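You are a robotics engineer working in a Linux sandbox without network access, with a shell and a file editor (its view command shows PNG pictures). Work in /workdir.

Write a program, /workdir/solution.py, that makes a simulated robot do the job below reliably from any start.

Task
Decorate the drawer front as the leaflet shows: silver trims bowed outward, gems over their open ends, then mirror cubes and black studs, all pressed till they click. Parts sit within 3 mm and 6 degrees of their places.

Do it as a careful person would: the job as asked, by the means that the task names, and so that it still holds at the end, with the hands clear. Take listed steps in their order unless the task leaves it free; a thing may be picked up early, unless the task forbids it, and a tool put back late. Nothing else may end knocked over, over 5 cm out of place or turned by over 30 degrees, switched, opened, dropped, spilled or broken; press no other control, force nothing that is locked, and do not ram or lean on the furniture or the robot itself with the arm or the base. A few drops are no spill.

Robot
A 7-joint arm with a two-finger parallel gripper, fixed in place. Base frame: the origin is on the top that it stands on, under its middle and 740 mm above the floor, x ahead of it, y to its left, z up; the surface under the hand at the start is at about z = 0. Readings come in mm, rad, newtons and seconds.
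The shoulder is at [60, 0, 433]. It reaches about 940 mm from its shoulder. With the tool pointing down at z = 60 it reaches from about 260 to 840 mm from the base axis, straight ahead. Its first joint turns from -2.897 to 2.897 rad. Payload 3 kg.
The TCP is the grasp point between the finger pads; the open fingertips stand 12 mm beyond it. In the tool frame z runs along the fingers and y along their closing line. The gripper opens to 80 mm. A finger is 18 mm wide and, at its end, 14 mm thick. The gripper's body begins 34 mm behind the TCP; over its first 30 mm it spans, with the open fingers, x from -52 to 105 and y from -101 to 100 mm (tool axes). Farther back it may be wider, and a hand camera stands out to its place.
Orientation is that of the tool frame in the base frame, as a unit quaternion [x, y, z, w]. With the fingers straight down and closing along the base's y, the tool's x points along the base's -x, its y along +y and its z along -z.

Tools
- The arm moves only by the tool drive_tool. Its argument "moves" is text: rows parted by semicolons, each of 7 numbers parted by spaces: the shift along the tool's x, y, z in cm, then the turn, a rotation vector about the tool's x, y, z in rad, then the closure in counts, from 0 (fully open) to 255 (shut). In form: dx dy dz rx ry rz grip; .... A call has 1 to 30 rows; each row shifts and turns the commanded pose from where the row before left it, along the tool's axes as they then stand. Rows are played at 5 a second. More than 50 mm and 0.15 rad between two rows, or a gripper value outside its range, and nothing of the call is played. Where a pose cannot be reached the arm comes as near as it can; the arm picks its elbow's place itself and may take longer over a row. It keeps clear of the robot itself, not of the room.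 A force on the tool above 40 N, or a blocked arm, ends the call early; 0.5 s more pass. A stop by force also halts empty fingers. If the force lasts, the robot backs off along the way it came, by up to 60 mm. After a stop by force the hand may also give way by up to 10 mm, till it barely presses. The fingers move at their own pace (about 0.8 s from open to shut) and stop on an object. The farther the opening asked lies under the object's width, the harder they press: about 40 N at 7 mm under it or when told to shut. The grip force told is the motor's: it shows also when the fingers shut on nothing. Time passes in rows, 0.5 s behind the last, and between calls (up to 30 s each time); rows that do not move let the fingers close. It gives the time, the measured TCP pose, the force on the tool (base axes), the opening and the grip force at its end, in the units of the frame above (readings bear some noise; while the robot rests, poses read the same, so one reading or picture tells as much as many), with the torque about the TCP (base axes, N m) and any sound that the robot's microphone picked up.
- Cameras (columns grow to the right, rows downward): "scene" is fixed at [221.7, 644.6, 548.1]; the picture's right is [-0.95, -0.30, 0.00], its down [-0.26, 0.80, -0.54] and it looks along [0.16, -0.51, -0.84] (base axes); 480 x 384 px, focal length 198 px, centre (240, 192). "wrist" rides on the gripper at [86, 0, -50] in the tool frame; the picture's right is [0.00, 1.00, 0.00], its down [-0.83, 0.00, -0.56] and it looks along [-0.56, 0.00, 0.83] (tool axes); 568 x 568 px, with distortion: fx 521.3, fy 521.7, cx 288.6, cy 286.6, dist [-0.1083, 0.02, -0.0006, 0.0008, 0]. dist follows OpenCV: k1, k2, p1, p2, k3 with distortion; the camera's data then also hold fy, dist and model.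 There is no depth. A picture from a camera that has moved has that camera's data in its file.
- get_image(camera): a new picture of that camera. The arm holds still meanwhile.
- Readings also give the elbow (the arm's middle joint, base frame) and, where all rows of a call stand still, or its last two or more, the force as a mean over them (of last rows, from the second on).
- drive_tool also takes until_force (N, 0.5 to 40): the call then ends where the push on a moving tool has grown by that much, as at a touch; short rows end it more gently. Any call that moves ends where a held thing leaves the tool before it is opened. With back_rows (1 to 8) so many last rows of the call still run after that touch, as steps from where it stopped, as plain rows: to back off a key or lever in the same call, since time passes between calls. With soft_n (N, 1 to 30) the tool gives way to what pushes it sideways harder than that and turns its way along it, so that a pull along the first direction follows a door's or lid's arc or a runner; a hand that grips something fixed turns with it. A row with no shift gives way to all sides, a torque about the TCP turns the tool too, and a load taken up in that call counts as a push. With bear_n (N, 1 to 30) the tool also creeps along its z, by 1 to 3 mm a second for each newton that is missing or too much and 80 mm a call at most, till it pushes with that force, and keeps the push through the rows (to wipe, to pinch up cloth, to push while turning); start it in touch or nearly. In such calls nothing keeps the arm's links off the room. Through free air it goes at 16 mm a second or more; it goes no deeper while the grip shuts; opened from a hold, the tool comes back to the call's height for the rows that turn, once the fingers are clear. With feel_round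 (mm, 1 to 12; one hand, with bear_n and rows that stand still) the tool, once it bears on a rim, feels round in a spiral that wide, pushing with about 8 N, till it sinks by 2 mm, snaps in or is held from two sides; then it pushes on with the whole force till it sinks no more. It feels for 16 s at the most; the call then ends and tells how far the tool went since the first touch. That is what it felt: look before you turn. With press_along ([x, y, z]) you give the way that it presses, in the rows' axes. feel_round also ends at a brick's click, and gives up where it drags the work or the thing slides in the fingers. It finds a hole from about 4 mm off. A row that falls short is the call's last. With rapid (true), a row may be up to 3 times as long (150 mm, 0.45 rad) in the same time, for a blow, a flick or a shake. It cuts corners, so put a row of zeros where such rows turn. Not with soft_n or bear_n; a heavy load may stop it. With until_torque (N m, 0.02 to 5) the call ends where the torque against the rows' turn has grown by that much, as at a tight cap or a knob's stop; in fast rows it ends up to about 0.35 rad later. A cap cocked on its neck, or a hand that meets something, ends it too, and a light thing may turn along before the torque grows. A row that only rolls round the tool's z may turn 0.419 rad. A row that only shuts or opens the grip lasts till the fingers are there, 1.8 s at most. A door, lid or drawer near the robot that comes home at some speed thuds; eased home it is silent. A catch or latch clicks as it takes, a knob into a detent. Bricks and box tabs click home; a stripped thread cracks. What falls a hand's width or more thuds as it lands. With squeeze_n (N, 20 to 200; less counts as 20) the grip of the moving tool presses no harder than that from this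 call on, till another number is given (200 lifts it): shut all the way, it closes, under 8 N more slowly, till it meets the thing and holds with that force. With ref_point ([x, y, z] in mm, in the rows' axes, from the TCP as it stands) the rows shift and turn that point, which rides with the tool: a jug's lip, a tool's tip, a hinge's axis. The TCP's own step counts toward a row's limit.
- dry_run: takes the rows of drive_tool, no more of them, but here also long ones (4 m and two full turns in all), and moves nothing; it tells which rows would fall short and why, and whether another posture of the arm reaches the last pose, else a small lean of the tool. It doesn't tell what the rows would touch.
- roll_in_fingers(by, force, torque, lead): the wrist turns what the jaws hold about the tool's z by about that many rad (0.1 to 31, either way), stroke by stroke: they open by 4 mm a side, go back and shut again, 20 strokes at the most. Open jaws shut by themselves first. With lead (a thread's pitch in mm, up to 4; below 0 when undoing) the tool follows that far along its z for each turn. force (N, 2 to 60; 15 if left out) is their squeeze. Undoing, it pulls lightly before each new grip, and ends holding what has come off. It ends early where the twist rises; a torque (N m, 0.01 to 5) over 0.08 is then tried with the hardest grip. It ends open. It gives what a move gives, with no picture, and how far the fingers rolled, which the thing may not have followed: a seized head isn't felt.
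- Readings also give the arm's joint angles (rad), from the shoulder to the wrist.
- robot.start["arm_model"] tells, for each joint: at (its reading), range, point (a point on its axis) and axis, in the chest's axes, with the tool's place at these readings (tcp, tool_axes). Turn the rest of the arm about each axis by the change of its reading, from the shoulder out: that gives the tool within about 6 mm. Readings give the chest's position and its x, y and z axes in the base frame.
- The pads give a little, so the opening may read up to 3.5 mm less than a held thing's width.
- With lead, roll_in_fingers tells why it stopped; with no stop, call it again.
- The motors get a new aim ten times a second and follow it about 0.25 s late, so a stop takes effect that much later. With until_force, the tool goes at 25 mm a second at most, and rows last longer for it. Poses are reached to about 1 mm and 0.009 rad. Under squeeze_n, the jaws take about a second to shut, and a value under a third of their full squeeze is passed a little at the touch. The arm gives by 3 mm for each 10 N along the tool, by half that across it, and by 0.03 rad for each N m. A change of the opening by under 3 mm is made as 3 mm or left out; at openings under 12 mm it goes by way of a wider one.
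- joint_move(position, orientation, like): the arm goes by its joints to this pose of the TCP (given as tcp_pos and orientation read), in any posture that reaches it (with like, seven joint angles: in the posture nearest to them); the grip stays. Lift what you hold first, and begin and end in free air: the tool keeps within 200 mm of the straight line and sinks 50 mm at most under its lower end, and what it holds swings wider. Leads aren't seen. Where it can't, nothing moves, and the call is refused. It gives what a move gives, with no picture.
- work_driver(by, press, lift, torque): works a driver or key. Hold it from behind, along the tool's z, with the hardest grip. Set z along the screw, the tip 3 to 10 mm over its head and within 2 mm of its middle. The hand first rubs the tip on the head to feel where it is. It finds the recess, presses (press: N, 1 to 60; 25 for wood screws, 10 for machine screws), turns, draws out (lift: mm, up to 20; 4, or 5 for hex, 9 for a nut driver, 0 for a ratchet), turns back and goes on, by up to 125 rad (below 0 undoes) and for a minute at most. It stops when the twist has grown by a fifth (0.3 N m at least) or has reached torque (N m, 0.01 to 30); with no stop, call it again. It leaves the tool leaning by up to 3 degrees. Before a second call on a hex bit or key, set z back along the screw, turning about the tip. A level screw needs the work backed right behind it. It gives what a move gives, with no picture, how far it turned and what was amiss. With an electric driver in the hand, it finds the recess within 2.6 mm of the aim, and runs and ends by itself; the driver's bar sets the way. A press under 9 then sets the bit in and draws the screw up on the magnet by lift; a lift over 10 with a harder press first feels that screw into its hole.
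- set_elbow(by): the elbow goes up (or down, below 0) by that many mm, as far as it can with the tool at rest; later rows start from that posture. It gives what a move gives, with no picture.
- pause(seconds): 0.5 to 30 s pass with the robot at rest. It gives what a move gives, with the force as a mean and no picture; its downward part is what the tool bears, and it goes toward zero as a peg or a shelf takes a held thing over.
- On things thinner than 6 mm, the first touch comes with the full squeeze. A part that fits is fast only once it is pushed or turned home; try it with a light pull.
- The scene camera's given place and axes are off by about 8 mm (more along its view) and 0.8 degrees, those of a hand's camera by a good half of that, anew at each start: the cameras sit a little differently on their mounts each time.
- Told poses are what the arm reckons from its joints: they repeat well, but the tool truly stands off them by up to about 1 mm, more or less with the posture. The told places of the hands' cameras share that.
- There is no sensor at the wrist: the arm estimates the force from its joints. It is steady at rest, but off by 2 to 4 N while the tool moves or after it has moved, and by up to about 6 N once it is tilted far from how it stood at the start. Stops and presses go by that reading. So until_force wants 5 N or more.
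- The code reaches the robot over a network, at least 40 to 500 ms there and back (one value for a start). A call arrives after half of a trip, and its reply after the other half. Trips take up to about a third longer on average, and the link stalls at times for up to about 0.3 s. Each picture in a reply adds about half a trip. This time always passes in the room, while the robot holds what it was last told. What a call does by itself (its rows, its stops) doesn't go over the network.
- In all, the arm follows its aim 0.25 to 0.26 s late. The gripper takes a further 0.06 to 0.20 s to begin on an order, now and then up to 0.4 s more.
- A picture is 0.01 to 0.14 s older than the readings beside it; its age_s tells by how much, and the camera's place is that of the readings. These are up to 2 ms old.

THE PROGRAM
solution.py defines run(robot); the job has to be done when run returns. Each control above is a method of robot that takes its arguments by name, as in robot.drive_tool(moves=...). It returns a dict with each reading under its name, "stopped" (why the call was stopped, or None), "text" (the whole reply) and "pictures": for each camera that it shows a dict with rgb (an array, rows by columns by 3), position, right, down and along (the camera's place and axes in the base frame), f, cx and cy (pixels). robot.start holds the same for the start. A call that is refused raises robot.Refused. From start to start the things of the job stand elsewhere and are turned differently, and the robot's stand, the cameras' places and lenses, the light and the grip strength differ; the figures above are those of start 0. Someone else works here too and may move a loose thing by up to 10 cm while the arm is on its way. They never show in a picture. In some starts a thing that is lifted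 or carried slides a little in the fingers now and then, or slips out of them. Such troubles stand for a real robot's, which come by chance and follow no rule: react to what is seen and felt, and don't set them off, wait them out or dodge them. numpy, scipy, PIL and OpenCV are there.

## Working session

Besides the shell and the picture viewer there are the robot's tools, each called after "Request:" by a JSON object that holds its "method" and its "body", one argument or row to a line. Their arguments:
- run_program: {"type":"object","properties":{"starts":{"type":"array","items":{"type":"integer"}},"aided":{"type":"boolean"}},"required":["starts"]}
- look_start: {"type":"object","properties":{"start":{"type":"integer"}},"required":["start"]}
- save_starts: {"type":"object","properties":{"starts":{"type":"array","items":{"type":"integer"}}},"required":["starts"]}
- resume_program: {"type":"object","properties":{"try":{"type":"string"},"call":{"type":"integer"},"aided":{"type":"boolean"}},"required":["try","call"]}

Start 0 reads:
t: 0.0
tcp_pos: [59.6, 400.1, 291.2]
orientation: [0.0, 1.0, 0.0, 0.0]
ft_force: [0.0, 0.0, 0.0]
torque: [0.0, 0.0, 0.0]
grip_width: 79.9
grasp_force: 0.0
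joint angles: [1.154, -0.218, 0.44, 2.705, 0.154, 0.639, 1.459]
elbow: [29.9, 19.0, 758.0]
chest position: [0.1, 0.1, 433.0]
chest axes: [[1.0, 0.0, 0.0], [0.0, 1.0, 0.0], [0.0, 0.0, 1.0]]
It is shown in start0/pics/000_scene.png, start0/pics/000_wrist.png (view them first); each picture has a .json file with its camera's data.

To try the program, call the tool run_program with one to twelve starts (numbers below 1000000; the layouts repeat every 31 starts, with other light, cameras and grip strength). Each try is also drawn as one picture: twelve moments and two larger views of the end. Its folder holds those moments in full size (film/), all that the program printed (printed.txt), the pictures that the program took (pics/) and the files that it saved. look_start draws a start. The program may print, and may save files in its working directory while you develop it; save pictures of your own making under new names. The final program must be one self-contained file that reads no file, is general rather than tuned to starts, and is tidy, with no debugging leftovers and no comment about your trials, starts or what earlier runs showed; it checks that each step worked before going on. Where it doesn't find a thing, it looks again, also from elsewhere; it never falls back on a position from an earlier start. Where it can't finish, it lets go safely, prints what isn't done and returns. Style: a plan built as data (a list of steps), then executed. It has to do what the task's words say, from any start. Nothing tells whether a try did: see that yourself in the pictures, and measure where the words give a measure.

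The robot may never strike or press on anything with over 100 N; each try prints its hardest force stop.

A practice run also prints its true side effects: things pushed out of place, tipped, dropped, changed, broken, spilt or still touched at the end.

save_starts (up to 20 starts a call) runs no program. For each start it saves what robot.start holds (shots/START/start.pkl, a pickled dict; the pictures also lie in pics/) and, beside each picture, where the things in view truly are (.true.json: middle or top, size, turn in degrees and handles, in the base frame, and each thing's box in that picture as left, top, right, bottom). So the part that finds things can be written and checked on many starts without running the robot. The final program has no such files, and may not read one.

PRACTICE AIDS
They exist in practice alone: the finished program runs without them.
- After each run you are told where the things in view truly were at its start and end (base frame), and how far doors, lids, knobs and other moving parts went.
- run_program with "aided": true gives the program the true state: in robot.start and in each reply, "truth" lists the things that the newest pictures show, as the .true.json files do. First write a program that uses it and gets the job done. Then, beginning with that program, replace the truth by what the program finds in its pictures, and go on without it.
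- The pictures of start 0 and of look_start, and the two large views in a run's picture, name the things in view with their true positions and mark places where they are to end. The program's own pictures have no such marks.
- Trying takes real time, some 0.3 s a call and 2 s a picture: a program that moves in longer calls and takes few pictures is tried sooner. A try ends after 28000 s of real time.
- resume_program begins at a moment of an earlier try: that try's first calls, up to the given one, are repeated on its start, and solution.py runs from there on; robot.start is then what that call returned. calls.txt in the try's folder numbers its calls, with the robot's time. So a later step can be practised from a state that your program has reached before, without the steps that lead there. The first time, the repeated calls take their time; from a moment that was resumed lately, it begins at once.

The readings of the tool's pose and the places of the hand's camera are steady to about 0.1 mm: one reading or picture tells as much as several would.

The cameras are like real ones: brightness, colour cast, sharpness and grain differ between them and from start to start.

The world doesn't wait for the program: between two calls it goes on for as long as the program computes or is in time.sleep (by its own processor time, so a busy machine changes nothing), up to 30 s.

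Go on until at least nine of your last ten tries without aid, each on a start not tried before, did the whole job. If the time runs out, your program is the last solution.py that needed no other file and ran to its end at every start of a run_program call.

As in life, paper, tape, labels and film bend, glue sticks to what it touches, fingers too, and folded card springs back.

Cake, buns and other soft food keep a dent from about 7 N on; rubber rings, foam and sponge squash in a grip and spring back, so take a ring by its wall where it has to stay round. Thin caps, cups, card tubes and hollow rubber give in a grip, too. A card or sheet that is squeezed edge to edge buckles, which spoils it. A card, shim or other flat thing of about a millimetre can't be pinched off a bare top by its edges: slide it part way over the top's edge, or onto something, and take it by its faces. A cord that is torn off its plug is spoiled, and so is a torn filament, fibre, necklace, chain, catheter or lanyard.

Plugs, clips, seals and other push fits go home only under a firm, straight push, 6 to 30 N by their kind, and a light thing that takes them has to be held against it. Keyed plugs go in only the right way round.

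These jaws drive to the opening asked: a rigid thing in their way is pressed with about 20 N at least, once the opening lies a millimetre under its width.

```bash
cd /workdir; ls -laR . | head -50; cat start0/pics/*.json
```

```text
.:
total 16
drwxr-xr-x  4 agent agent 4096 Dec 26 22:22 .
drwxr-xr-x 22 root  root  4096 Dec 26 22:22 ..
drwxr-xr-x  2 agent agent 4096 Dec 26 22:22 pics
drwxr-xr-x  3 agent agent 4096 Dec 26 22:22 start0

./pics:
total 8
drwxr-xr-x 2 agent agent 4096 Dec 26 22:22 .
drwxr-xr-x 4 agent agent 4096 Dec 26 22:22 ..

./start0:
total 12
drwxr-xr-x 3 agent agent 4096 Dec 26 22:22 .
drwxr-xr-x 4 agent agent 4096 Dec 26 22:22 ..
drwxr-xr-x 2 agent agent 4096 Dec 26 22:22 pics

./start0/pics:
total 792
drwxr-xr-x 2 agent agent   4096 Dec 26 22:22 .
drwxr-xr-x 3 agent agent   4096 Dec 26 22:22 ..
-rw-r--r-- 1 agent agent    196 Jan  1  1970 000_scene.json
-rw-r--r-- 1 agent agent 324586 Jan  1  1970 000_scene.png
-rw-r--r-- 1 agent agent    270 Jan  1  1970 000_wrist.json
-rw-r--r-- 1 agent agent 464958 Jan  1  1970 000_wrist.png
{"position": [221.7, 644.6, 548.1], "right": [-0.9526, -0.3043, 0.0], "down": [-0.2567, 0.8036, -0.5369], "along": [0.1634, -0.5115, -0.8436], "f": 198.3, "cx": 240.0, "cy": 192.0, "age_s": 0.065}{"position": [-26.1, 400.6, 341.8], "right": [0.0009, 1.0, -0.0016], "down": [0.8271, 0.0001, 0.5621], "along": [0.5621, -0.0019, -0.8271], "f": 521.3, "cx": 288.6, "cy": 286.6, "fy": 521.7, "dist": [-0.1083, 0.02, -0.0006, 0.0008, 0], "model": "radial", "age_s": 0.014}
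```

View /workdir/start0/pics/000_scene.png

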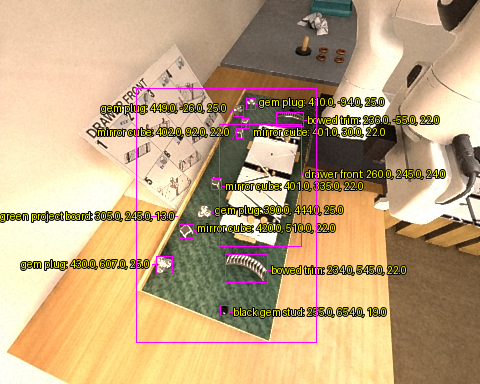

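View /workdir/start0/pics/000_wrist.png

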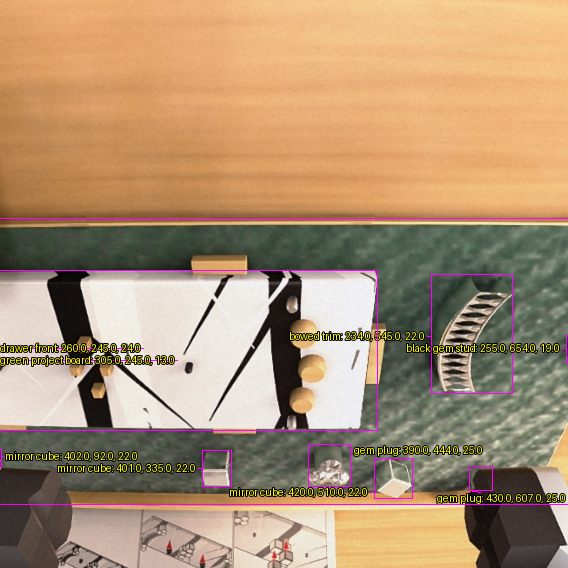

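Request:
{"method": "save_starts", "body": {
  "starts": [0,1,2,3,4,5,6,7,8,9,10,11,12,13,14,15,16,17,18,19]
}}

```text
shots/0: start.pkl, pics/000_scene.true.json, pics/000_wrist.true.json
shots/1: start.pkl, pics/000_scene.true.json, pics/000_wrist.true.json
shots/2: start.pkl, pics/000_scene.true.json, pics/000_wrist.true.json
shots/3: start.pkl, pics/000_scene.true.json, pics/000_wrist.true.json
shots/4: start.pkl, pics/000_scene.true.json, pics/000_wrist.true.json
shots/5: start.pkl, pics/000_scene.true.json, pics/000_wrist.true.json
shots/6: start.pkl, pics/000_scene.true.json, pics/000_wrist.true.json
shots/7: start.pkl, pics/000_scene.true.json, pics/000_wrist.true.json
shots/8: start.pkl, pics/000_scene.true.json, pics/000_wrist.true.json
shots/9: start.pkl, pics/000_scene.true.json, pics/000_wrist.true.json
shots/10: start.pkl, pics/000_scene.true.json, pics/000_wrist.true.json
shots/11: start.pkl, pics/000_scene.true.json, pics/000_wrist.true.json
shots/12: start.pkl, pics/000_scene.true.json, pics/000_wrist.true.json
shots/13: start.pkl, pics/000_scene.true.json, pics/000_wrist.true.json
shots/14: start.pkl, pics/000_scene.true.json, pics/000_wrist.true.json
shots/15: start.pkl, pics/000_scene.true.json, pics/000_wrist.true.json
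shots/16: start.pkl, pics/000_scene.true.json, pics/000_wrist.true.json
shots/17: start.pkl, pics/000_scene.true.json, pics/000_wrist.true.json
shots/18: start.pkl, pics/000_scene.true.json, pics/000_wrist.true.json
shots/19: start.pkl, pics/000_scene.true.json, pics/000_wrist.true.json
```

Request:
{"method": "look_start", "body": {
  "start": 1
}}

```text
t: 0.0
tcp_pos: [386.9, 291.9, 279.5]
orientation: [0.0, 1.0, 0.0, 0.0]
ft_force: [0.0, 0.0, 0.0]
torque: [0.0, 0.0, 0.0]
grip_width: 80.1
grasp_force: 0.1
joint angles: [0.695, -0.063, 0.035, 2.594, 0.005, 0.613, 0.726]
elbow: [105.9, 42.0, 754.2]
chest position: [0.1, 0.0, 433.0]
chest axes: [[1.0, 0.0, 0.0], [0.0, 1.0, 0.0], [0.0, 0.0, 1.0]]
pictures: runs/002_start1/pics/000_scene.png, runs/002_start1/pics/000_wrist.png
```

```bash
cd /workdir; ls -R shots/0 runs; cat shots/0/pics/000_scene.true.json; echo; cat shots/0/pics/000_wrist.true.json; python3 -c "
import pickle
d=pickle.load(open('shots/0/start.pkl','rb'))
for k,v in d.items():
    if k!='pictures': print(k, v)
    else:
        for c,p in v.items(): print(c,{a:(b if a!='rgb' else b.shape) for a,b in p.items()})
"; nproc; free -g; python3 -c "import cv2,scipy,numpy;print(cv2.__version__,scipy.__version__,numpy.__version__)"
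```

```text
runs:
002_start1

runs/002_start1:
pics

runs/002_start1/pics:
000_scene.json
000_scene.png
000_wrist.json
000_wrist.png

shots/0:
pics
start.pkl

shots/0/pics:
000_scene.json
000_scene.png
000_scene.true.json
000_wrist.json
000_wrist.png
000_wrist.true.json
{"time_s": 0.0, "things": [{"name": "bowed trim", "centre": [234.0, 545.0, 22.0], "size": [42.0, 100.0, 24.0], "yaw": -94.0, "tilt": 0, "foot_top_z": [10.0, 34.0], "box": [225, 254, 267, 282]}, {"name": "bowed trim", "centre": [236.0, -55.0, 22.0], "size": [42.0, 100.0, 24.0], "yaw": -86.0, "tilt": 0, "foot_top_z": [10.0, 34.0], "box": [276, 112, 303, 126]}, {"name": "gem plug", "centre": [390.0, 444.0, 25.0], "size": [40.0, 38.0, 31.0], "yaw": -95.0, "tilt": 0, "foot_top_z": [10.0, 41.0], "box": [197, 205, 211, 219]}, {"name": "gem plug", "centre": [430.0, 607.0, 25.0], "size": [40.0, 38.0, 31.0], "yaw": -61.0, "tilt": 0, "foot_top_z": [10.0, 41.0], "box": [156, 256, 172, 273]}, {"name": "gem plug", "centre": [449.0, -26.0, 25.0], "size": [40.0, 38.0, 31.0], "yaw": 123.0, "tilt": 0, "foot_top_z": [10.0, 41.0], "box": [233, 105, 243, 116]}, {"name": "gem plug", "centre": [410.0, -94.0, 25.0], "size": [40.0, 38.0, 31.0], "yaw": 3.0, "tilt": 0, "foot_top_z": [10.0, 41.0], "box": [246, 98, 255, 109]}, {"name": "mirror cube", "centre": [420.0, 510.0, 22.0], "size": [24.0, 24.0, 24.0], "yaw": -121.0, "tilt": 0, "foot_top_z": [10.0, 35.0], "box": [179, 224, 193, 238]}, {"name": "mirror cube", "centre": [401.0, 335.0, 22.0], "size": [24.0, 24.0, 24.0], "yaw": 90.0, "tilt": 0, "foot_top_z": [10.0, 35.0], "box": [211, 178, 221, 189]}, {"name": "mirror cube", "centre": [402.0, 92.0, 22.0], "size": [24.0, 24.0, 24.0], "yaw": 95.0, "tilt": 0, "foot_top_z": [10.0, 35.0], "box": [236, 128, 243, 138]}, {"name": "mirror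 cube", "centre": [401.0, 30.0, 22.0], "size": [24.0, 24.0, 24.0], "yaw": 85.0, "tilt": 0, "foot_top_z": [10.0, 35.0], "box": [241, 118, 249, 128]}, {"name": "black gem stud", "centre": [255.0, 654.0, 19.0], "size": [20.0, 20.0, 18.0], "yaw": 57.0, "tilt": 0, "foot_top_z": [10.0, 28.0], "box": [220, 305, 229, 315]}, {"name": "drawer front", "centre": [260.0, 245.0, 24.0], "size": [450.0, 161.0, 28.0], "yaw": -90.0, "tilt": 0, "foot_top_z": [10.0, 38.0], "box": [219, 124, 301, 246]}, {"name": "green project board", "centre": [305.0, 245.0, 13.0], "size": [870.0, 330.0, 26.0], "yaw": -90.0, "tilt": 0, "foot_top_z": [0.0, 26.0], "box": [136, 88, 316, 342]}]}
{"time_s": 0.0, "things": [{"name": "bowed trim", "centre": [234.0, 545.0, 22.0], "size": [42.0, 100.0, 24.0], "yaw": -94.0, "tilt": 0, "foot_top_z": [10.0, 34.0], "box": [431, 274, 512, 393]}, {"name": "bowed trim", "centre": [236.0, -55.0, 22.0], "size": [42.0, 100.0, 24.0], "yaw": -86.0, "tilt": 0, "foot_top_z": [10.0, 34.0]}, {"name": "gem plug", "centre": [390.0, 444.0, 25.0], "size": [40.0, 38.0, 31.0], "yaw": -95.0, "tilt": 0, "foot_top_z": [10.0, 41.0], "box": [308, 444, 350, 486]}, {"name": "gem plug", "centre": [430.0, 607.0, 25.0], "size": [40.0, 38.0, 31.0], "yaw": -61.0, "tilt": 0, "foot_top_z": [10.0, 41.0], "box": [469, 466, 492, 490]}, {"name": "gem plug", "centre": [449.0, -26.0, 25.0], "size": [40.0, 38.0, 31.0], "yaw": 123.0, "tilt": 0, "foot_top_z": [10.0, 41.0]}, {"name": "gem plug", "centre": [410.0, -94.0, 25.0], "size": [40.0, 38.0, 31.0], "yaw": 3.0, "tilt": 0, "foot_top_z": [10.0, 41.0]}, {"name": "mirror cube", "centre": [420.0, 510.0, 22.0], "size": [24.0, 24.0, 24.0], "yaw": -121.0, "tilt": 0, "foot_top_z": [10.0, 35.0], "box": [374, 458, 412, 498]}, {"name": "mirror cube", "centre": [401.0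, 335.0, 22.0], "size": [24.0, 24.0, 24.0], "yaw": 90.0, "tilt": 0, "foot_top_z": [10.0, 35.0], "box": [202, 450, 231, 486]}, {"name": "mirror cube", "centre": [402.0, 92.0, 22.0], "size": [24.0, 24.0, 24.0], "yaw": 95.0, "tilt": 0, "foot_top_z": [10.0, 35.0], "box": [-8, 449, 1, 467]}, {"name": "mirror cube", "centre": [401.0, 30.0, 22.0], "size": [24.0, 24.0, 24.0], "yaw": 85.0, "tilt": 0, "foot_top_z": [10.0, 35.0]}, {"name": "black gem stud", "centre": [255.0, 654.0, 19.0], "size": [20.0, 20.0, 18.0], "yaw": 57.0, "tilt": 0, "foot_top_z": [10.0, 28.0], "box": [566, 335, 589, 363]}, {"name": "drawer front", "centre": [260.0, 245.0, 24.0], "size": [450.0, 161.0, 28.0], "yaw": -90.0, "tilt": 0, "foot_top_z": [10.0, 38.0], "box": [-11, 270, 377, 430]}, {"name": "green project board", "centre": [305.0, 245.0, 13.0], "size": [870.0, 330.0, 26.0], "yaw": -90.0, "tilt": 0, "foot_top_z": [0.0, 26.0], "box": [-10, 218, 588, 504]}]}stopped None
text t: 0.0
tcp_pos: [59.6, 400.1, 291.2]
orientation: [0.0, 1.0, 0.0, 0.0]
ft_force: [0.0, 0.0, 0.0]
torque: [0.0, 0.0, 0.0]
grip_width: 79.9
grasp_force: 0.0
joint angles: [1.154, -0.218, 0.44, 2.705, 0.154, 0.639, 1.459]
elbow: [29.9, 19.0, 758.0]
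chest position: [0.1, 0.1, 433.0]
chest axes: [[1.0, 0.0, 0.0], [0.0, 1.0, 0.0], [0.0, 0.0, 1.0]]
t 0.0
tcp_pos [59.6, 400.1, 291.2]
orientation [0.0, 1.0, 0.0, 0.0]
ft_force [0.0, 0.0, 0.0]
torque [0.0, 0.0, 0.0]
grip_width 79.9
grasp_force 0.0
joint angles [1.154, -0.218, 0.44, 2.705, 0.154, 0.639, 1.459]
elbow [29.9, 19.0, 758.0]
chest position [0.1, 0.1, 433.0]
chest axes [[1.0, 0.0, 0.0], [0.0, 1.0, 0.0], [0.0, 0.0, 1.0]]
scene {'position': array([221.7, 644.6, 548.1]), 'right': array([-0.9526, -0.3043,  0.    ]), 'down': array([-0.2567,  0.8036, -0.5369]), 'along': array([ 0.1634, -0.5115, -0.8436]), 'f': 198.3, 'cx': 240.0, 'cy': 192.0, 'age_s': 0.065, 'rgb': (384, 480, 3)}
wrist {'position': array([-26.1, 400.6, 341.8]), 'right': array([ 9.0e-04,  1.0e+00, -1.6e-03]), 'down': array([8.271e-01, 1.000e-04, 5.621e-01]), 'along': array([ 0.5621, -0.0019, -0.8271]), 'f': 521.3, 'cx': 288.6, 'cy': 286.6, 'fy': 521.7, 'dist': array([-0.1083,  0.02  , -0.0006,  0.0008,  0.    ]), 'model': 'radial', 'age_s': 0.014, 'rgb': (568, 568, 3)}
arm_model {'at': [1.15331, -0.21747, 0.43982, 2.70543, 0.15446, 0.63897, 1.45962], 'range': [[-2.86234, 2.86234], [-1.72788, 1.72788], [-2.86234, 2.86234], [0.10472, 3.03687], [-2.86234, 2.86234], [-0.57596, 3.12414], [-3.64774, 2.07694]], 'point': [[60.0, 0.0, 0.0], [60.0, 0.0, 0.0], [32.4, -62.3, 308.6], [29.8, 18.5, 324.7], [49.8, 312.6, 65.1], [49.8, 312.6, 65.1], [59.6, 400.1, -41.8]], 'axis': [[0.0, 0.0, 1.0], [-0.9141, 0.4054, 0.0], [-0.0875, -0.1972, 0.9764], [-0.9957, -0.0133, -0.0919], [0.0661, 0.5929, -0.8026], [-0.9939, 0.1107, -0.0001], [0.0001, 0.0002, -1.0]], 'slides': [False, False, False, False, False, False, False], 'tcp': [59.6, 400.1, -141.8], 'tool_axes': [[-1.0, -0.0003, -0.0001], [-0.0003, 1.0, 0.0002], [0.0001, 0.0002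, -1.0]]}
2
               total        used        free      shared  buff/cache   available
Mem:               3           0           3           0           0           3
Swap:              0           0           0
4.12.0 1.16.1 2.3.5
```

View /workdir/runs/002_start1/pics/000_scene.png

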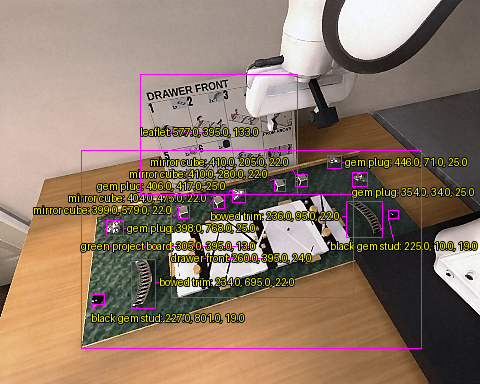

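View /workdir/runs/002_start1/pics/000_wrist.png

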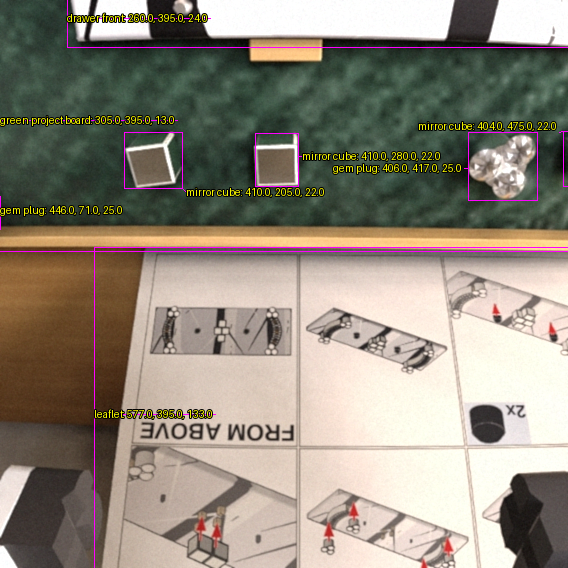

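Request:
{"method": "save_starts", "body": {
  "starts": [20,21,22,23,24,25,26,27,28,29,30]
}}

```text
shots/20: start.pkl, pics/000_scene.true.json, pics/000_wrist.true.json
shots/21: start.pkl, pics/000_scene.true.json, pics/000_wrist.true.json
shots/22: start.pkl, pics/000_scene.true.json, pics/000_wrist.true.json
shots/23: start.pkl, pics/000_scene.true.json, pics/000_wrist.true.json
shots/24: start.pkl, pics/000_scene.true.json, pics/000_wrist.true.json
shots/25: start.pkl, pics/000_scene.true.json, pics/000_wrist.true.json
shots/26: start.pkl, pics/000_scene.true.json, pics/000_wrist.true.json
shots/27: start.pkl, pics/000_scene.true.json, pics/000_wrist.true.json
shots/28: start.pkl, pics/000_scene.true.json, pics/000_wrist.true.json
shots/29: start.pkl, pics/000_scene.true.json, pics/000_wrist.true.json
shots/30: start.pkl, pics/000_scene.true.json, pics/000_wrist.true.json
```

```bash
cd /workdir; mkdir -p dev; cat > dev/sheet.py <<'E'
import pickle,json,numpy as np,cv2,glob
ims=[];ws=[]
for s in range(31):
    try: d=pickle.load(open(f'shots/{s}/start.pkl','rb'))
    except Exception as e: continue
    im=d['pictures']['scene']['rgb'][:,:,::-1].copy()
    cv2.putText(im,str(s),(5,25),0,1,(0,0,255),2)
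    ims.append(cv2.resize(im,(480,384)))
    ws.append(cv2.resize(d['pictures']['wrist']['rgb'][:,:,::-1],(380,380)))
    T={}
    seen=[]
    for c in('scene','wrist'):
        for t in json.load(open(f'shots/{s}/pics/000_{c}.true.json'))['things']:
            k=(t['name'],tuple(t.get('centre',t.get('top',[]))))
            if k not in seen: seen.append(k); T.setdefault(t['name'],[]).append(t)
    print(s,'tcp',d['tcp_pos'],d['orientation'],'scene',d['pictures']['scene']['position'],d['pictures']['scene']['f'],d['pictures']['scene']['rgb'].shape,'wr',d['pictures']['wrist']['f'],d['pictures']['wrist']['rgb'].shape)
    for n,l in T.items(): print('    ',n,[(t['centre'],t['yaw']) for t in l],l[0]['size'])
for k in range(0,len(ims),12):
    a=ims[k:k+12]; a+= [np.zeros_like(a[0])]*(12-len(a))
    cv2.imwrite(f'dev/sheet{k//12}.png',np.vstack([np.hstack(a[i:i+4]) for i in range(0,12,4)]))
    a=ws[k:k+12]; a+= [np.zeros_like(a[0])]*(12-len(a))
    cv2.imwrite(f'dev/wsheet{k//12}.png',np.vstack([np.hstack(a[i:i+4]) for i in range(0,12,4)]))
E
python3 dev/sheet.py | head -130
```

```text
0 tcp [59.6, 400.1, 291.2] [0.0, 1.0, 0.0, 0.0] scene [221.7 644.6 548.1] 198.3 (384, 480, 3) wr 521.3 (568, 568, 3)
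     bowed trim [([234.0, 545.0, 22.0], -94.0), ([236.0, -55.0, 22.0], -86.0)] [42.0, 100.0, 24.0]
     gem plug [([390.0, 444.0, 25.0], -95.0), ([430.0, 607.0, 25.0], -61.0), ([449.0, -26.0, 25.0], 123.0), ([410.0, -94.0, 25.0], 3.0)] [40.0, 38.0, 31.0]
     mirror cube [([420.0, 510.0, 22.0], -121.0), ([401.0, 335.0, 22.0], 90.0), ([402.0, 92.0, 22.0], 95.0), ([401.0, 30.0, 22.0], 85.0)] [24.0, 24.0, 24.0]
     black gem stud [([255.0, 654.0, 19.0], 57.0)] [20.0, 20.0, 18.0]
     drawer front [([260.0, 245.0, 24.0], -90.0)] [450.0, 161.0, 28.0]
     green project board [([305.0, 245.0, 13.0], -90.0)] [870.0, 330.0, 26.0]
1 tcp [386.9, 291.9, 279.5] [0.0, 1.0, 0.0, 0.0] scene [ 55.9 498.2 548.4] 214.6 (384, 480, 3) wr 521.3 (568, 568, 3)
     bowed trim [([234.0, 695.0, 22.0], -94.0), ([236.0, 95.0, 22.0], -86.0)] [42.0, 100.0, 24.0]
     gem plug [([406.0, 417.0, 25.0], -124.0), ([398.0, 768.0, 25.0], -177.0), ([354.0, 34.0, 25.0], -62.0), ([446.0, 71.0, 25.0], -42.0)] [40.0, 38.0, 31.0]
     mirror cube [([399.0, 579.0, 22.0], -178.0), ([404.0, 475.0, 22.0], 110.0), ([410.0, 280.0, 22.0], -88.0), ([410.0, 205.0, 22.0], -83.0)] [24.0, 24.0, 24.0]
     black gem stud [([227.0, 801.0, 19.0], -93.0), ([225.0, 10.0, 19.0], -90.0)] [20.0, 20.0, 18.0]
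     leaflet [([577.0, 395.0, 133.0], -90.0)] [420.0, 193.0, 265.0]
     green project board [([305.0, 395.0, 13.0], -90.0)] [870.0, 330.0, 26.0]
     drawer front [([260.0, 395.0, 24.0], -90.0)] [450.0, 161.0, 28.0]
2 tcp [237.4, 430.0, 267.6] [0.0, 1.0, 0.0, 0.0] scene [ 395.6 -491.7  552.2] 218.2 (384, 480, 3) wr 521.3 (568, 568, 3)
     bowed trim [([234.0, 645.0, 22.0], -94.0), ([236.0, 45.0, 22.0], -86.0)] [42.0, 100.0, 24.0]
     gem plug [([398.0, 466.0, 25.0], -112.0), ([297.0, 734.0, 25.0], -143.0), ([352.0, 76.0, 25.0], 126.0), ([431.0, 36.0, 25.0], -83.0)] [40.0, 38.0, 31.0]
     mirror cube [([408.0, 553.0, 22.0], 23.0), ([399.0, 408.0, 22.0], 82.0), ([410.0, 230.0, 22.0], -88.0), ([398.0, 166.0, 22.0], -88.0)] [24.0, 24.0, 24.0]
     black gem stud [([225.0, -40.0, 19.0], -90.0)] [20.0, 20.0, 18.0]
     drawer front [([260.0, 345.0, 24.0], -90.0)] [450.0, 161.0, 28.0]
     green project board [([305.0, 345.0, 13.0], -90.0)] [870.0, 330.0, 26.0]
     leaflet [([581.0, 336.0, 133.0], -91.0)] [420.0, 193.0, 265.0]
3 tcp [373.0, 261.9, 262.9] [0.001, 1.0, 0.0, 0.0] scene [ 222.4 -493.   549.5] 217.3 (384, 480, 3) wr 521.3 (568, 568, 3)
     bowed trim [([586.0, 254.0, 22.0], -139.0), ([163.0, -170.0, 22.0], -131.0)] [42.0, 100.0, 24.0]
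     gem plug [([564.0, -57.0, 25.0], 41.0), ([787.0, 164.0, 25.0], -144.0), ([266.0, -324.0, 25.0], -132.0), ([75.0, -267.0, 25.0], 56.0)] [40.0, 38.0, 31.0]
     mirror cube [([653.0, 68.0, 22.0], -164.0), ([580.0, 0.0, 22.0], -138.0), ([397.0, -161.0, 22.0], -105.0), ([366.0, -207.0, 22.0], 89.0)] [24.0, 24.0, 24.0]
     black gem stud [([696.0, 368.0, 9.0], 165.0), ([95.0, -223.0, 19.0], -135.0)] [20.0, 20.0, 18.0]
     drawer front [([392.0, 25.0, 24.0], -135.0)] [450.0, 161.0, 28.0]
     green project board [([424.0, -7.0, 13.0], -135.0)] [870.0, 330.0, 26.0]
4 tcp [465.2, 136.8, 290.6] [0.0, 1.0, 0.0, 0.0] scene [ 56.5 646.8 549.4] 178.8 (384, 480, 3) wr 521.3 (568, 568, 3)
     bowed trim [([234.0, 545.0, 22.0], -94.0), ([236.0, -55.0, 22.0], -86.0)] [42.0, 100.0, 24.0]
     gem plug [([415.0, 583.0, 25.0], 66.0), ([414.0, 649.0, 25.0], -33.0), ([347.0, -233.0, 13.0], -7.0), ([430.0, -138.0, 25.0], -106.0)] [40.0, 38.0, 31.0]
     mirror cube [([398.0, 420.0, 22.0], 110.0), ([412.0, 264.0, 22.0], 128.0), ([394.0, 161.0, 22.0], -42.0), ([410.0, 55.0, 22.0], -83.0)] [24.0, 24.0, 24.0]
     black gem stud [([238.0, 664.0, 19.0], -72.0)] [20.0, 20.0, 18.0]
     leaflet [([577.0, 245.0, 133.0], -90.0)] [420.0, 193.0, 265.0]
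     green project board [([305.0, 245.0, 13.0], -90.0)] [870.0, 330.0, 26.0]
     drawer front [([260.0, 245.0, 24.0], -90.0)] [450.0, 161.0, 28.0]
5 tcp [255.4, 448.1, 288.5] [0.0, 1.0, -0.001, 0.0] scene [ 396.8 -642.5  710.4] 246.3 (384, 480, 3) wr 521.3 (568, 568, 3)
     bowed trim [([234.0, 645.0, 22.0], -94.0), ([235.0, 42.0, 22.0], 4.0)] [42.0, 100.0, 24.0]
     gem plug [([413.0, 611.0, 25.0], 81.0), ([425.0, 739.0, 25.0], 139.0), ([422.0, -17.0, 25.0], -66.0), ([268.0, -119.0, 18.0], -150.0)] [40.0, 38.0, 31.0]
     mirror cube [([430.0, 534.0, 22.0], -165.0), ([422.0, 437.0, 22.0], 154.0), ([410.0, 230.0, 22.0], -88.0), ([410.0, 135.0, 22.0], -26.0)] [24.0, 24.0, 24.0]
     black gem stud [([225.0, -40.0, 19.0], -90.0)] [20.0, 20.0, 18.0]
     drawer front [([260.0, 345.0, 24.0], -90.0)] [450.0, 161.0, 28.0]
     green project board [([305.0, 345.0, 13.0], -90.0)] [870.0, 330.0, 26.0]
     leaflet [([580.0, 335.0, 133.0], -90.0)] [420.0, 193.0, 265.0]
6 tcp [88.2, 457.5, 271.4] [0.0, 1.0, 0.0, 0.0] scene [219.6 647.  547.9] 192.4 (384, 480, 3) wr 521.3 (568, 568, 3)
     bowed trim [([216.0, 624.0, 22.0], -113.0), ([236.0, 45.0, 22.0], -86.0)] [42.0, 100.0, 24.0]
     gem plug [([397.0, 638.0, 25.0], -23.0), ([278.0, 746.0, 25.0], -97.0), ([415.0, 40.0, 25.0], -78.0), ([361.0, -30.0, 25.0], -43.0)] [40.0, 38.0, 31.0]
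     mirror cube [([410.0, 535.0, 22.0], -98.0), ([391.0, 414.0, 22.0], -51.0), ([392.0, 230.0, 22.0], -11.0), ([405.0, 127.0, 22.0], 126.0)] [24.0, 24.0, 24.0]
     black gem stud [([211.0, 793.0, 9.0], -54.0), ([247.0, -52.0, 19.0], 51.0)] [20.0, 20.0, 18.0]
     drawer front [([260.0, 345.0, 24.0], -90.0)] [450.0, 161.0, 28.0]
     green project board [([305.0, 345.0, 13.0], -90.0)] [870.0, 330.0, 26.0]
7 tcp [222.0, 374.4, 342.6] [-0.001, 1.0, 0.0, 0.0] scene [ 55.1 645.1 549.2] 183.9 (384, 480, 3) wr 521.3 (568, 568, 3)
     bowed trim [([234.0, 595.0, 22.0], -94.0), ([236.0, -5.0, 22.0], -86.0)] [42.0, 100.0, 24.0]
     gem plug [([394.0, 296.0, 25.0], -140.0), ([335.0, 715.0, 25.0], -2.0), ([398.0, -9.0, 25.0], -146.0), ([371.0, -112.0, 25.0], -111.0)] [40.0, 38.0, 31.0]
     mirror cube [([416.0, 529.0, 22.0], 152.0), ([414.0, 357.0, 22.0], 43.0), ([429.0, 162.0, 22.0], 140.0), ([410.0, 105.0, 22.0], -83.0)] [24.0, 24.0, 24.0]
     black gem stud [([251.0, 664.0, 19.0], 39.0)] [20.0, 20.0, 18.0]
     drawer front [([260.0, 295.0, 24.0], -90.0)] [450.0, 161.0, 28.0]
     green project board [([305.0, 295.0, 13.0], -90.0)] [870.0, 330.0, 26.0]
     leaflet [([577.0, 295.0, 133.0], -90.0)] [420.0, 193.0, 265.0]
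8 tcp [517.4, 213.3, 287.2] [0.0, 1.0, 0.0, 0.0] scene [ 54.2 646.7 707.9] 181.1 (384, 480, 3) wr 521.3 (568, 568, 3)
     bowed trim [([234.0, 545.0, 22.0], -94.0), ([236.0, -55.0, 22.0], -86.0)] [42.0, 100.0, 24.0]
     gem plug [([407.0, 577.0, 25.0], 1.0), ([428.0, 661.0, 25.0], 0.0), ([415.0, -162.0, 25.0], -131.0), ([406.0, -38.0, 25.0], -110.0)] [40.0, 38.0, 31.0]
     mirror cube [([393.0, 483.0, 22.0], 164.0), ([410.0, 360.0, 22.0], -93.0), ([408.0, 145.0, 22.0], 54.0), ([410.0, 55.0, 22.0], -83.0)] [24.0, 24.0, 24.0]
     black gem stud [([235.0, 725.0, 9.0], 2.0)] [20.0, 20.0, 18.0]
     leaflet [([577.0, 245.0, 133.0], -90.0)] [420.0, 193.0, 265.0]
     green project board [([305.0, 245.0, 13.0], -90.0)] [870.0, 330.0, 26.0]
     drawer front [([260.0, 245.0, 24.0], -90.0)] [450.0, 161.0, 28.0]
9 tcp [-22.5, 394.5, 250.3] [0.0, 1.0, 0.0, 0.0] scene [ 52.2 497.8 707.9] 225.1 (384, 480, 3) wr 521.3 (568, 568, 3)
     bowed trim [([245.0, 660.0, 22.0], -14.0), ([236.0, 45.0, 22.0], -86.0)] [42.0, 100.0, 24.0]
     gem plug [([406.0, 626.0, 25.0], 105.0), ([406.0, 750.0, 25.0], 50.0), ([307.0, -34.0, 25.0], 8.0), ([273.0, -124.0, 13.0], 11.0)] [40.0, 38.0, 31.0]
     mirror cube [([410.0, 535.0, 22.0], -98.0), ([413.0, 386.0, 22.0], 86.0), ([410.0, 230.0, 22.0], -88.0), ([417.0, 137.0, 22.0], 93.0)] [24.0, 24.0, 24.0]
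     black gem stud [([248.0, 774.0, 19.0], -119.0), ([225.0, -40.0, 19.0], -90.0)] [20.0, 20.0, 18.0]
     drawer front [([260.0, 345.0, 24.0], -90.0)] [450.0, 161.0, 28.0]
     green project board [([305.0, 345.0, 13.0], -90.0)] [870.0, 330.0, 26.0]
10 tcp [441.9, 141.0, 292.1] [0.0, 1.0, 0.0, 0.0] scene [ 54.9 646.6 708.3] 246.1 (384, 480, 3) wr 521.3 (568, 568, 3)
     bowed trim [([234.0, 645.0, 22.0], -94.0), ([236.0, 45.0, 22.0], -86.0)] [42.0, 100.0, 24.0]
     gem plug [([364.0, 663.0, 25.0], 32.0), ([408.0, 770.0, 25.0], 112.0), ([399.0, 93.0, 25.0], -152.0), ([432.0, -15.0, 25.0], -61.0)] [40.0, 38.0, 31.0]
     mirror cube [([410.0, 535.0, 22.0], -98.0), ([404.0, 388.0, 22.0], -26.0), ([410.0, 230.0, 22.0], -88.0), ([410.0, 155.0, 22.0], -83.0)] [24.0, 24.0, 24.0]
     black gem stud [([253.0, 715.0, 19.0], 116.0), ([225.0, -40.0, 19.0], -90.0)] [20.0, 20.0, 18.0]
     leaflet [([577.0, 345.0, 133.0], -90.0)] [420.0, 193.0, 265.0]
     green project board [([305.0, 345.0, 13.0], -90.0)] [870.0, 330.0, 26.0]
     drawer front [([260.0, 345.0, 24.0], -90.0)] [450.0, 161.0, 28.0]
11 tcp [-97.2, 475.2, 252.6] [-0.001, 1.0, 0.0, 0.0] scene [396.5 647.  547.6] 160.9 (384, 480, 3) wr 521.3 (568, 568, 3)
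     bowed trim [([234.0, 645.0, 22.0], -94.0), ([236.0, 45.0, 22.0], -86.0)] [42.0, 100.0, 24.0]
     gem plug [([398.0, 630.0, 25.0], -160.0), ([299.0, 738.0, 25.0], -79.0), ([421.0, 96.0, 25.0], -121.0), ([370.0, -62.0, 25.0], 119.0)] [40.0, 38.0, 31.0]
     mirror cube [([398.0, 570.0, 22.0], -159.0), ([393.0, 388.0, 22.0], -159.0), ([389.0, 260.0, 22.0], 44.0), ([400.0, 170.0, 22.0], 36.0)] [24.0, 24.0, 24.0]
     black gem stud [([236.0, 716.0, 19.0], -31.0)] [20.0, 20.0, 18.0]
     drawer front [([260.0, 345.0, 24.0], -90.0)] [450.0, 161.0, 28.0]
12 tcp [467.3, 129.2, 354.9] [-0.001, 1.0, -0.001, -0.001] scene [ 53.  645.8 708.8] 161.7 (384, 480, 3) wr 521.3 (568, 568, 3)
     bowed trim [([255.0, 609.0, 22.0], -126.0), ([236.0, -5.0, 22.0], -86.0)] [42.0, 100.0, 24.0]
     gem plug [([445.0, 646.0, 25.0], -101.0), ([373.0, 694.0, 25.0], -143.0), ([432.0, 17.0, 25.0], -160.0), ([284.0, -177.0, 13.0], -23.0)] [40.0, 38.0, 31.0]
     mirror cube [([410.0, 554.0, 22.0], 94.0), ([416.0, 370.0, 22.0], -108.0), ([409.0, 203.0, 22.0], 151.0), ([415.0, 73.0, 22.0], 103.0)] [24.0, 24.0, 24.0]
     black gem stud [([260.0, 706.0, 19.0], 148.0)] [20.0, 20.0, 18.0]
     leaflet [([577.0, 295.0, 133.0], -90.0)] [420.0, 193.0, 265.0]
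     green project board [([305.0, 295.0, 13.0], -90.0)] [870.0, 330.0, 26.0]
     drawer front [([260.0, 295.0, 24.0], -90.0)] [450.0, 161.0, 28.0]
13 tcp [397.1, 279.1, 258.5] [-0.001, 1.0, 0.0, 0.0] scene [ 222.8 -491.6  551.4] 247.2 (384, 480, 3) wr 521.3 (568, 568, 3)
     bowed trim [([234.0, 645.0, 22.0], -94.0), ([236.0, 45.0, 22.0], -86.0)] [42.0, 100.0, 24.0]
     gem plug [([406.0, 401.0, 25.0], 19.0), ([410.0, 730.0, 25.0], -170.0), ([340.0, 68.0, 25.0], 42.0), ([418.0, -55.0, 25.0], -92.0)] [40.0, 38.0, 31.0]
     mirror cube [([409.0, 592.0, 22.0], -36.0), ([399.0, 518.0, 22.0], -168.0), ([396.0, 234.0, 22.0], -97.0), ([407.0, 139.0, 22.0], -171.0)] [24.0, 24.0, 24.0]
     black gem stud [([225.0, -40.0, 19.0], -90.0)] [20.0, 20.0, 18.0]
     leaflet [([577.0, 345.0, 133.0], -90.0)] [420.0, 193.0, 265.0]
     green project board [([305.0, 345.0, 13.0], -90.0)] [870.0, 330.0, 26.0]
     drawer front [([260.0, 345.0, 24.0], -90.0)] [450.0, 161.0, 28.0]
14 tcp [319.6, 376.6, 261.3] [0.0, 1.0, 0.0, 0.0] scene [ 56.  648.  549.5] 186.3 (384, 480, 3) wr 521.3 (568, 568, 3)
     bowed trim [([215.0, 603.0, 22.0], -118.0), ([236.0, -5.0, 22.0], -86.0)] [42.0, 100.0, 24.0]
     gem plug [([367.0, 561.0, 25.0], 15.0), ([435.0, 661.0, 25.0], -50.0), ([408.0, -99.0, 25.0], 36.0), ([316.0, -130.0, 25.0], 120.0)] [40.0, 38.0, 31.0]
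     mirror cube [([402.0, 510.0, 22.0], -3.0), ([404.0, 322.0, 22.0], 153.0), ([410.0, 180.0, 22.0], -88.0), ([406.0, 91.0, 22.0], 82.0)] [24.0, 24.0, 24.0]
     black gem stud [([225.0, 680.0, 19.0], -90.0), ([255.0, -72.0, 19.0], 38.0)] [20.0, 20.0, 18.0]
     drawer front [([260.0, 295.0, 24.0], -90.0)] [450.0, 161.0, 28.0]
     green project board [([305.0, 295.0, 13.0], -90.0)] [870.0, 330.0, 26.0]
     leaflet [([578.0, 287.0, 133.0], -90.0)] [420.0, 193.0, 265.0]
15 tcp [243.3, 439.7, 281.2] [-0.001, 1.0, -0.001, 0.0] scene [ 402.8 -492.6  550. ] 185.0 (384, 480, 3) wr 521.3 (568, 568, 3)
     bowed trim [([234.0, 545.0, 22.0], -94.0), ([236.0, -55.0, 22.0], -86.0)] [42.0, 100.0, 24.0]
     gem plug [([330.0, 588.0, 25.0], -14.0), ([450.0, -118.0, 25.0], 35.0), ([299.0, -228.0, 13.0], 11.0)] [40.0, 38.0, 31.0]
     mirror cube [([413.0, 480.0, 22.0], 74.0), ([402.0, 384.0, 22.0], 122.0), ([410.0, 130.0, 22.0], -88.0), ([401.0, 42.0, 22.0], 58.0)] [24.0, 24.0, 24.0]
     black gem stud [([230.0, 604.0, 19.0], -33.0), ([224.0, -117.0, 19.0], 171.0)] [20.0, 20.0, 18.0]
     drawer front [([260.0, 245.0, 24.0], -90.0)] [450.0, 161.0, 28.0]
     green project board [([305.0, 245.0, 13.0], -90.0)] [870.0, 330.0, 26.0]
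     leaflet [([577.0, 245.0, 133.0], -90.0)] [420.0, 193.0, 265.0]
16 tcp [483.7, 259.2, 299.4] [0.0, 1.0, -0.001, 0.0] scene [ 218.6 -642.3  710.9] 227.4 (384, 480, 3) wr 521.3 (568, 568, 3)
     bowed trim [([232.0, 557.0, 22.0], -53.0), ([236.0, -55.0, 22.0], -86.0)] [42.0, 100.0, 24.0]
     gem plug [([439.0, 278.0, 25.0], -119.0), ([381.0, 634.0, 25.0], 128.0), ([317.0, -215.0, 13.0], -19.0), ([427.0, -172.0, 25.0], -42.0)] [40.0, 38.0, 31.0]
     mirror cube [([410.0, 435.0, 22.0], -98.0), ([410.0, 360.0, 22.0], -93.0), ([402.0, 155.0, 22.0], -59.0), ([406.0, 21.0, 22.0], 144.0)] [24.0, 24.0, 24.0]
     leaflet [([577.0, 245.0, 133.0], -90.0)] [420.0, 193.0, 265.0]
     green project board [([305.0, 245.0, 13.0], -90.0)] [870.0, 330.0, 26.0]
     drawer front [([260.0, 245.0, 24.0], -90.0)] [450.0, 161.0, 28.0]
17 tcp [310.4, 297.8, 287.5] [0.0, 1.0, 0.0, 0.0] scene [  55.9 -493.   552.9] 192.2 (384, 480, 3) wr 521.3 (568, 568, 3)
```

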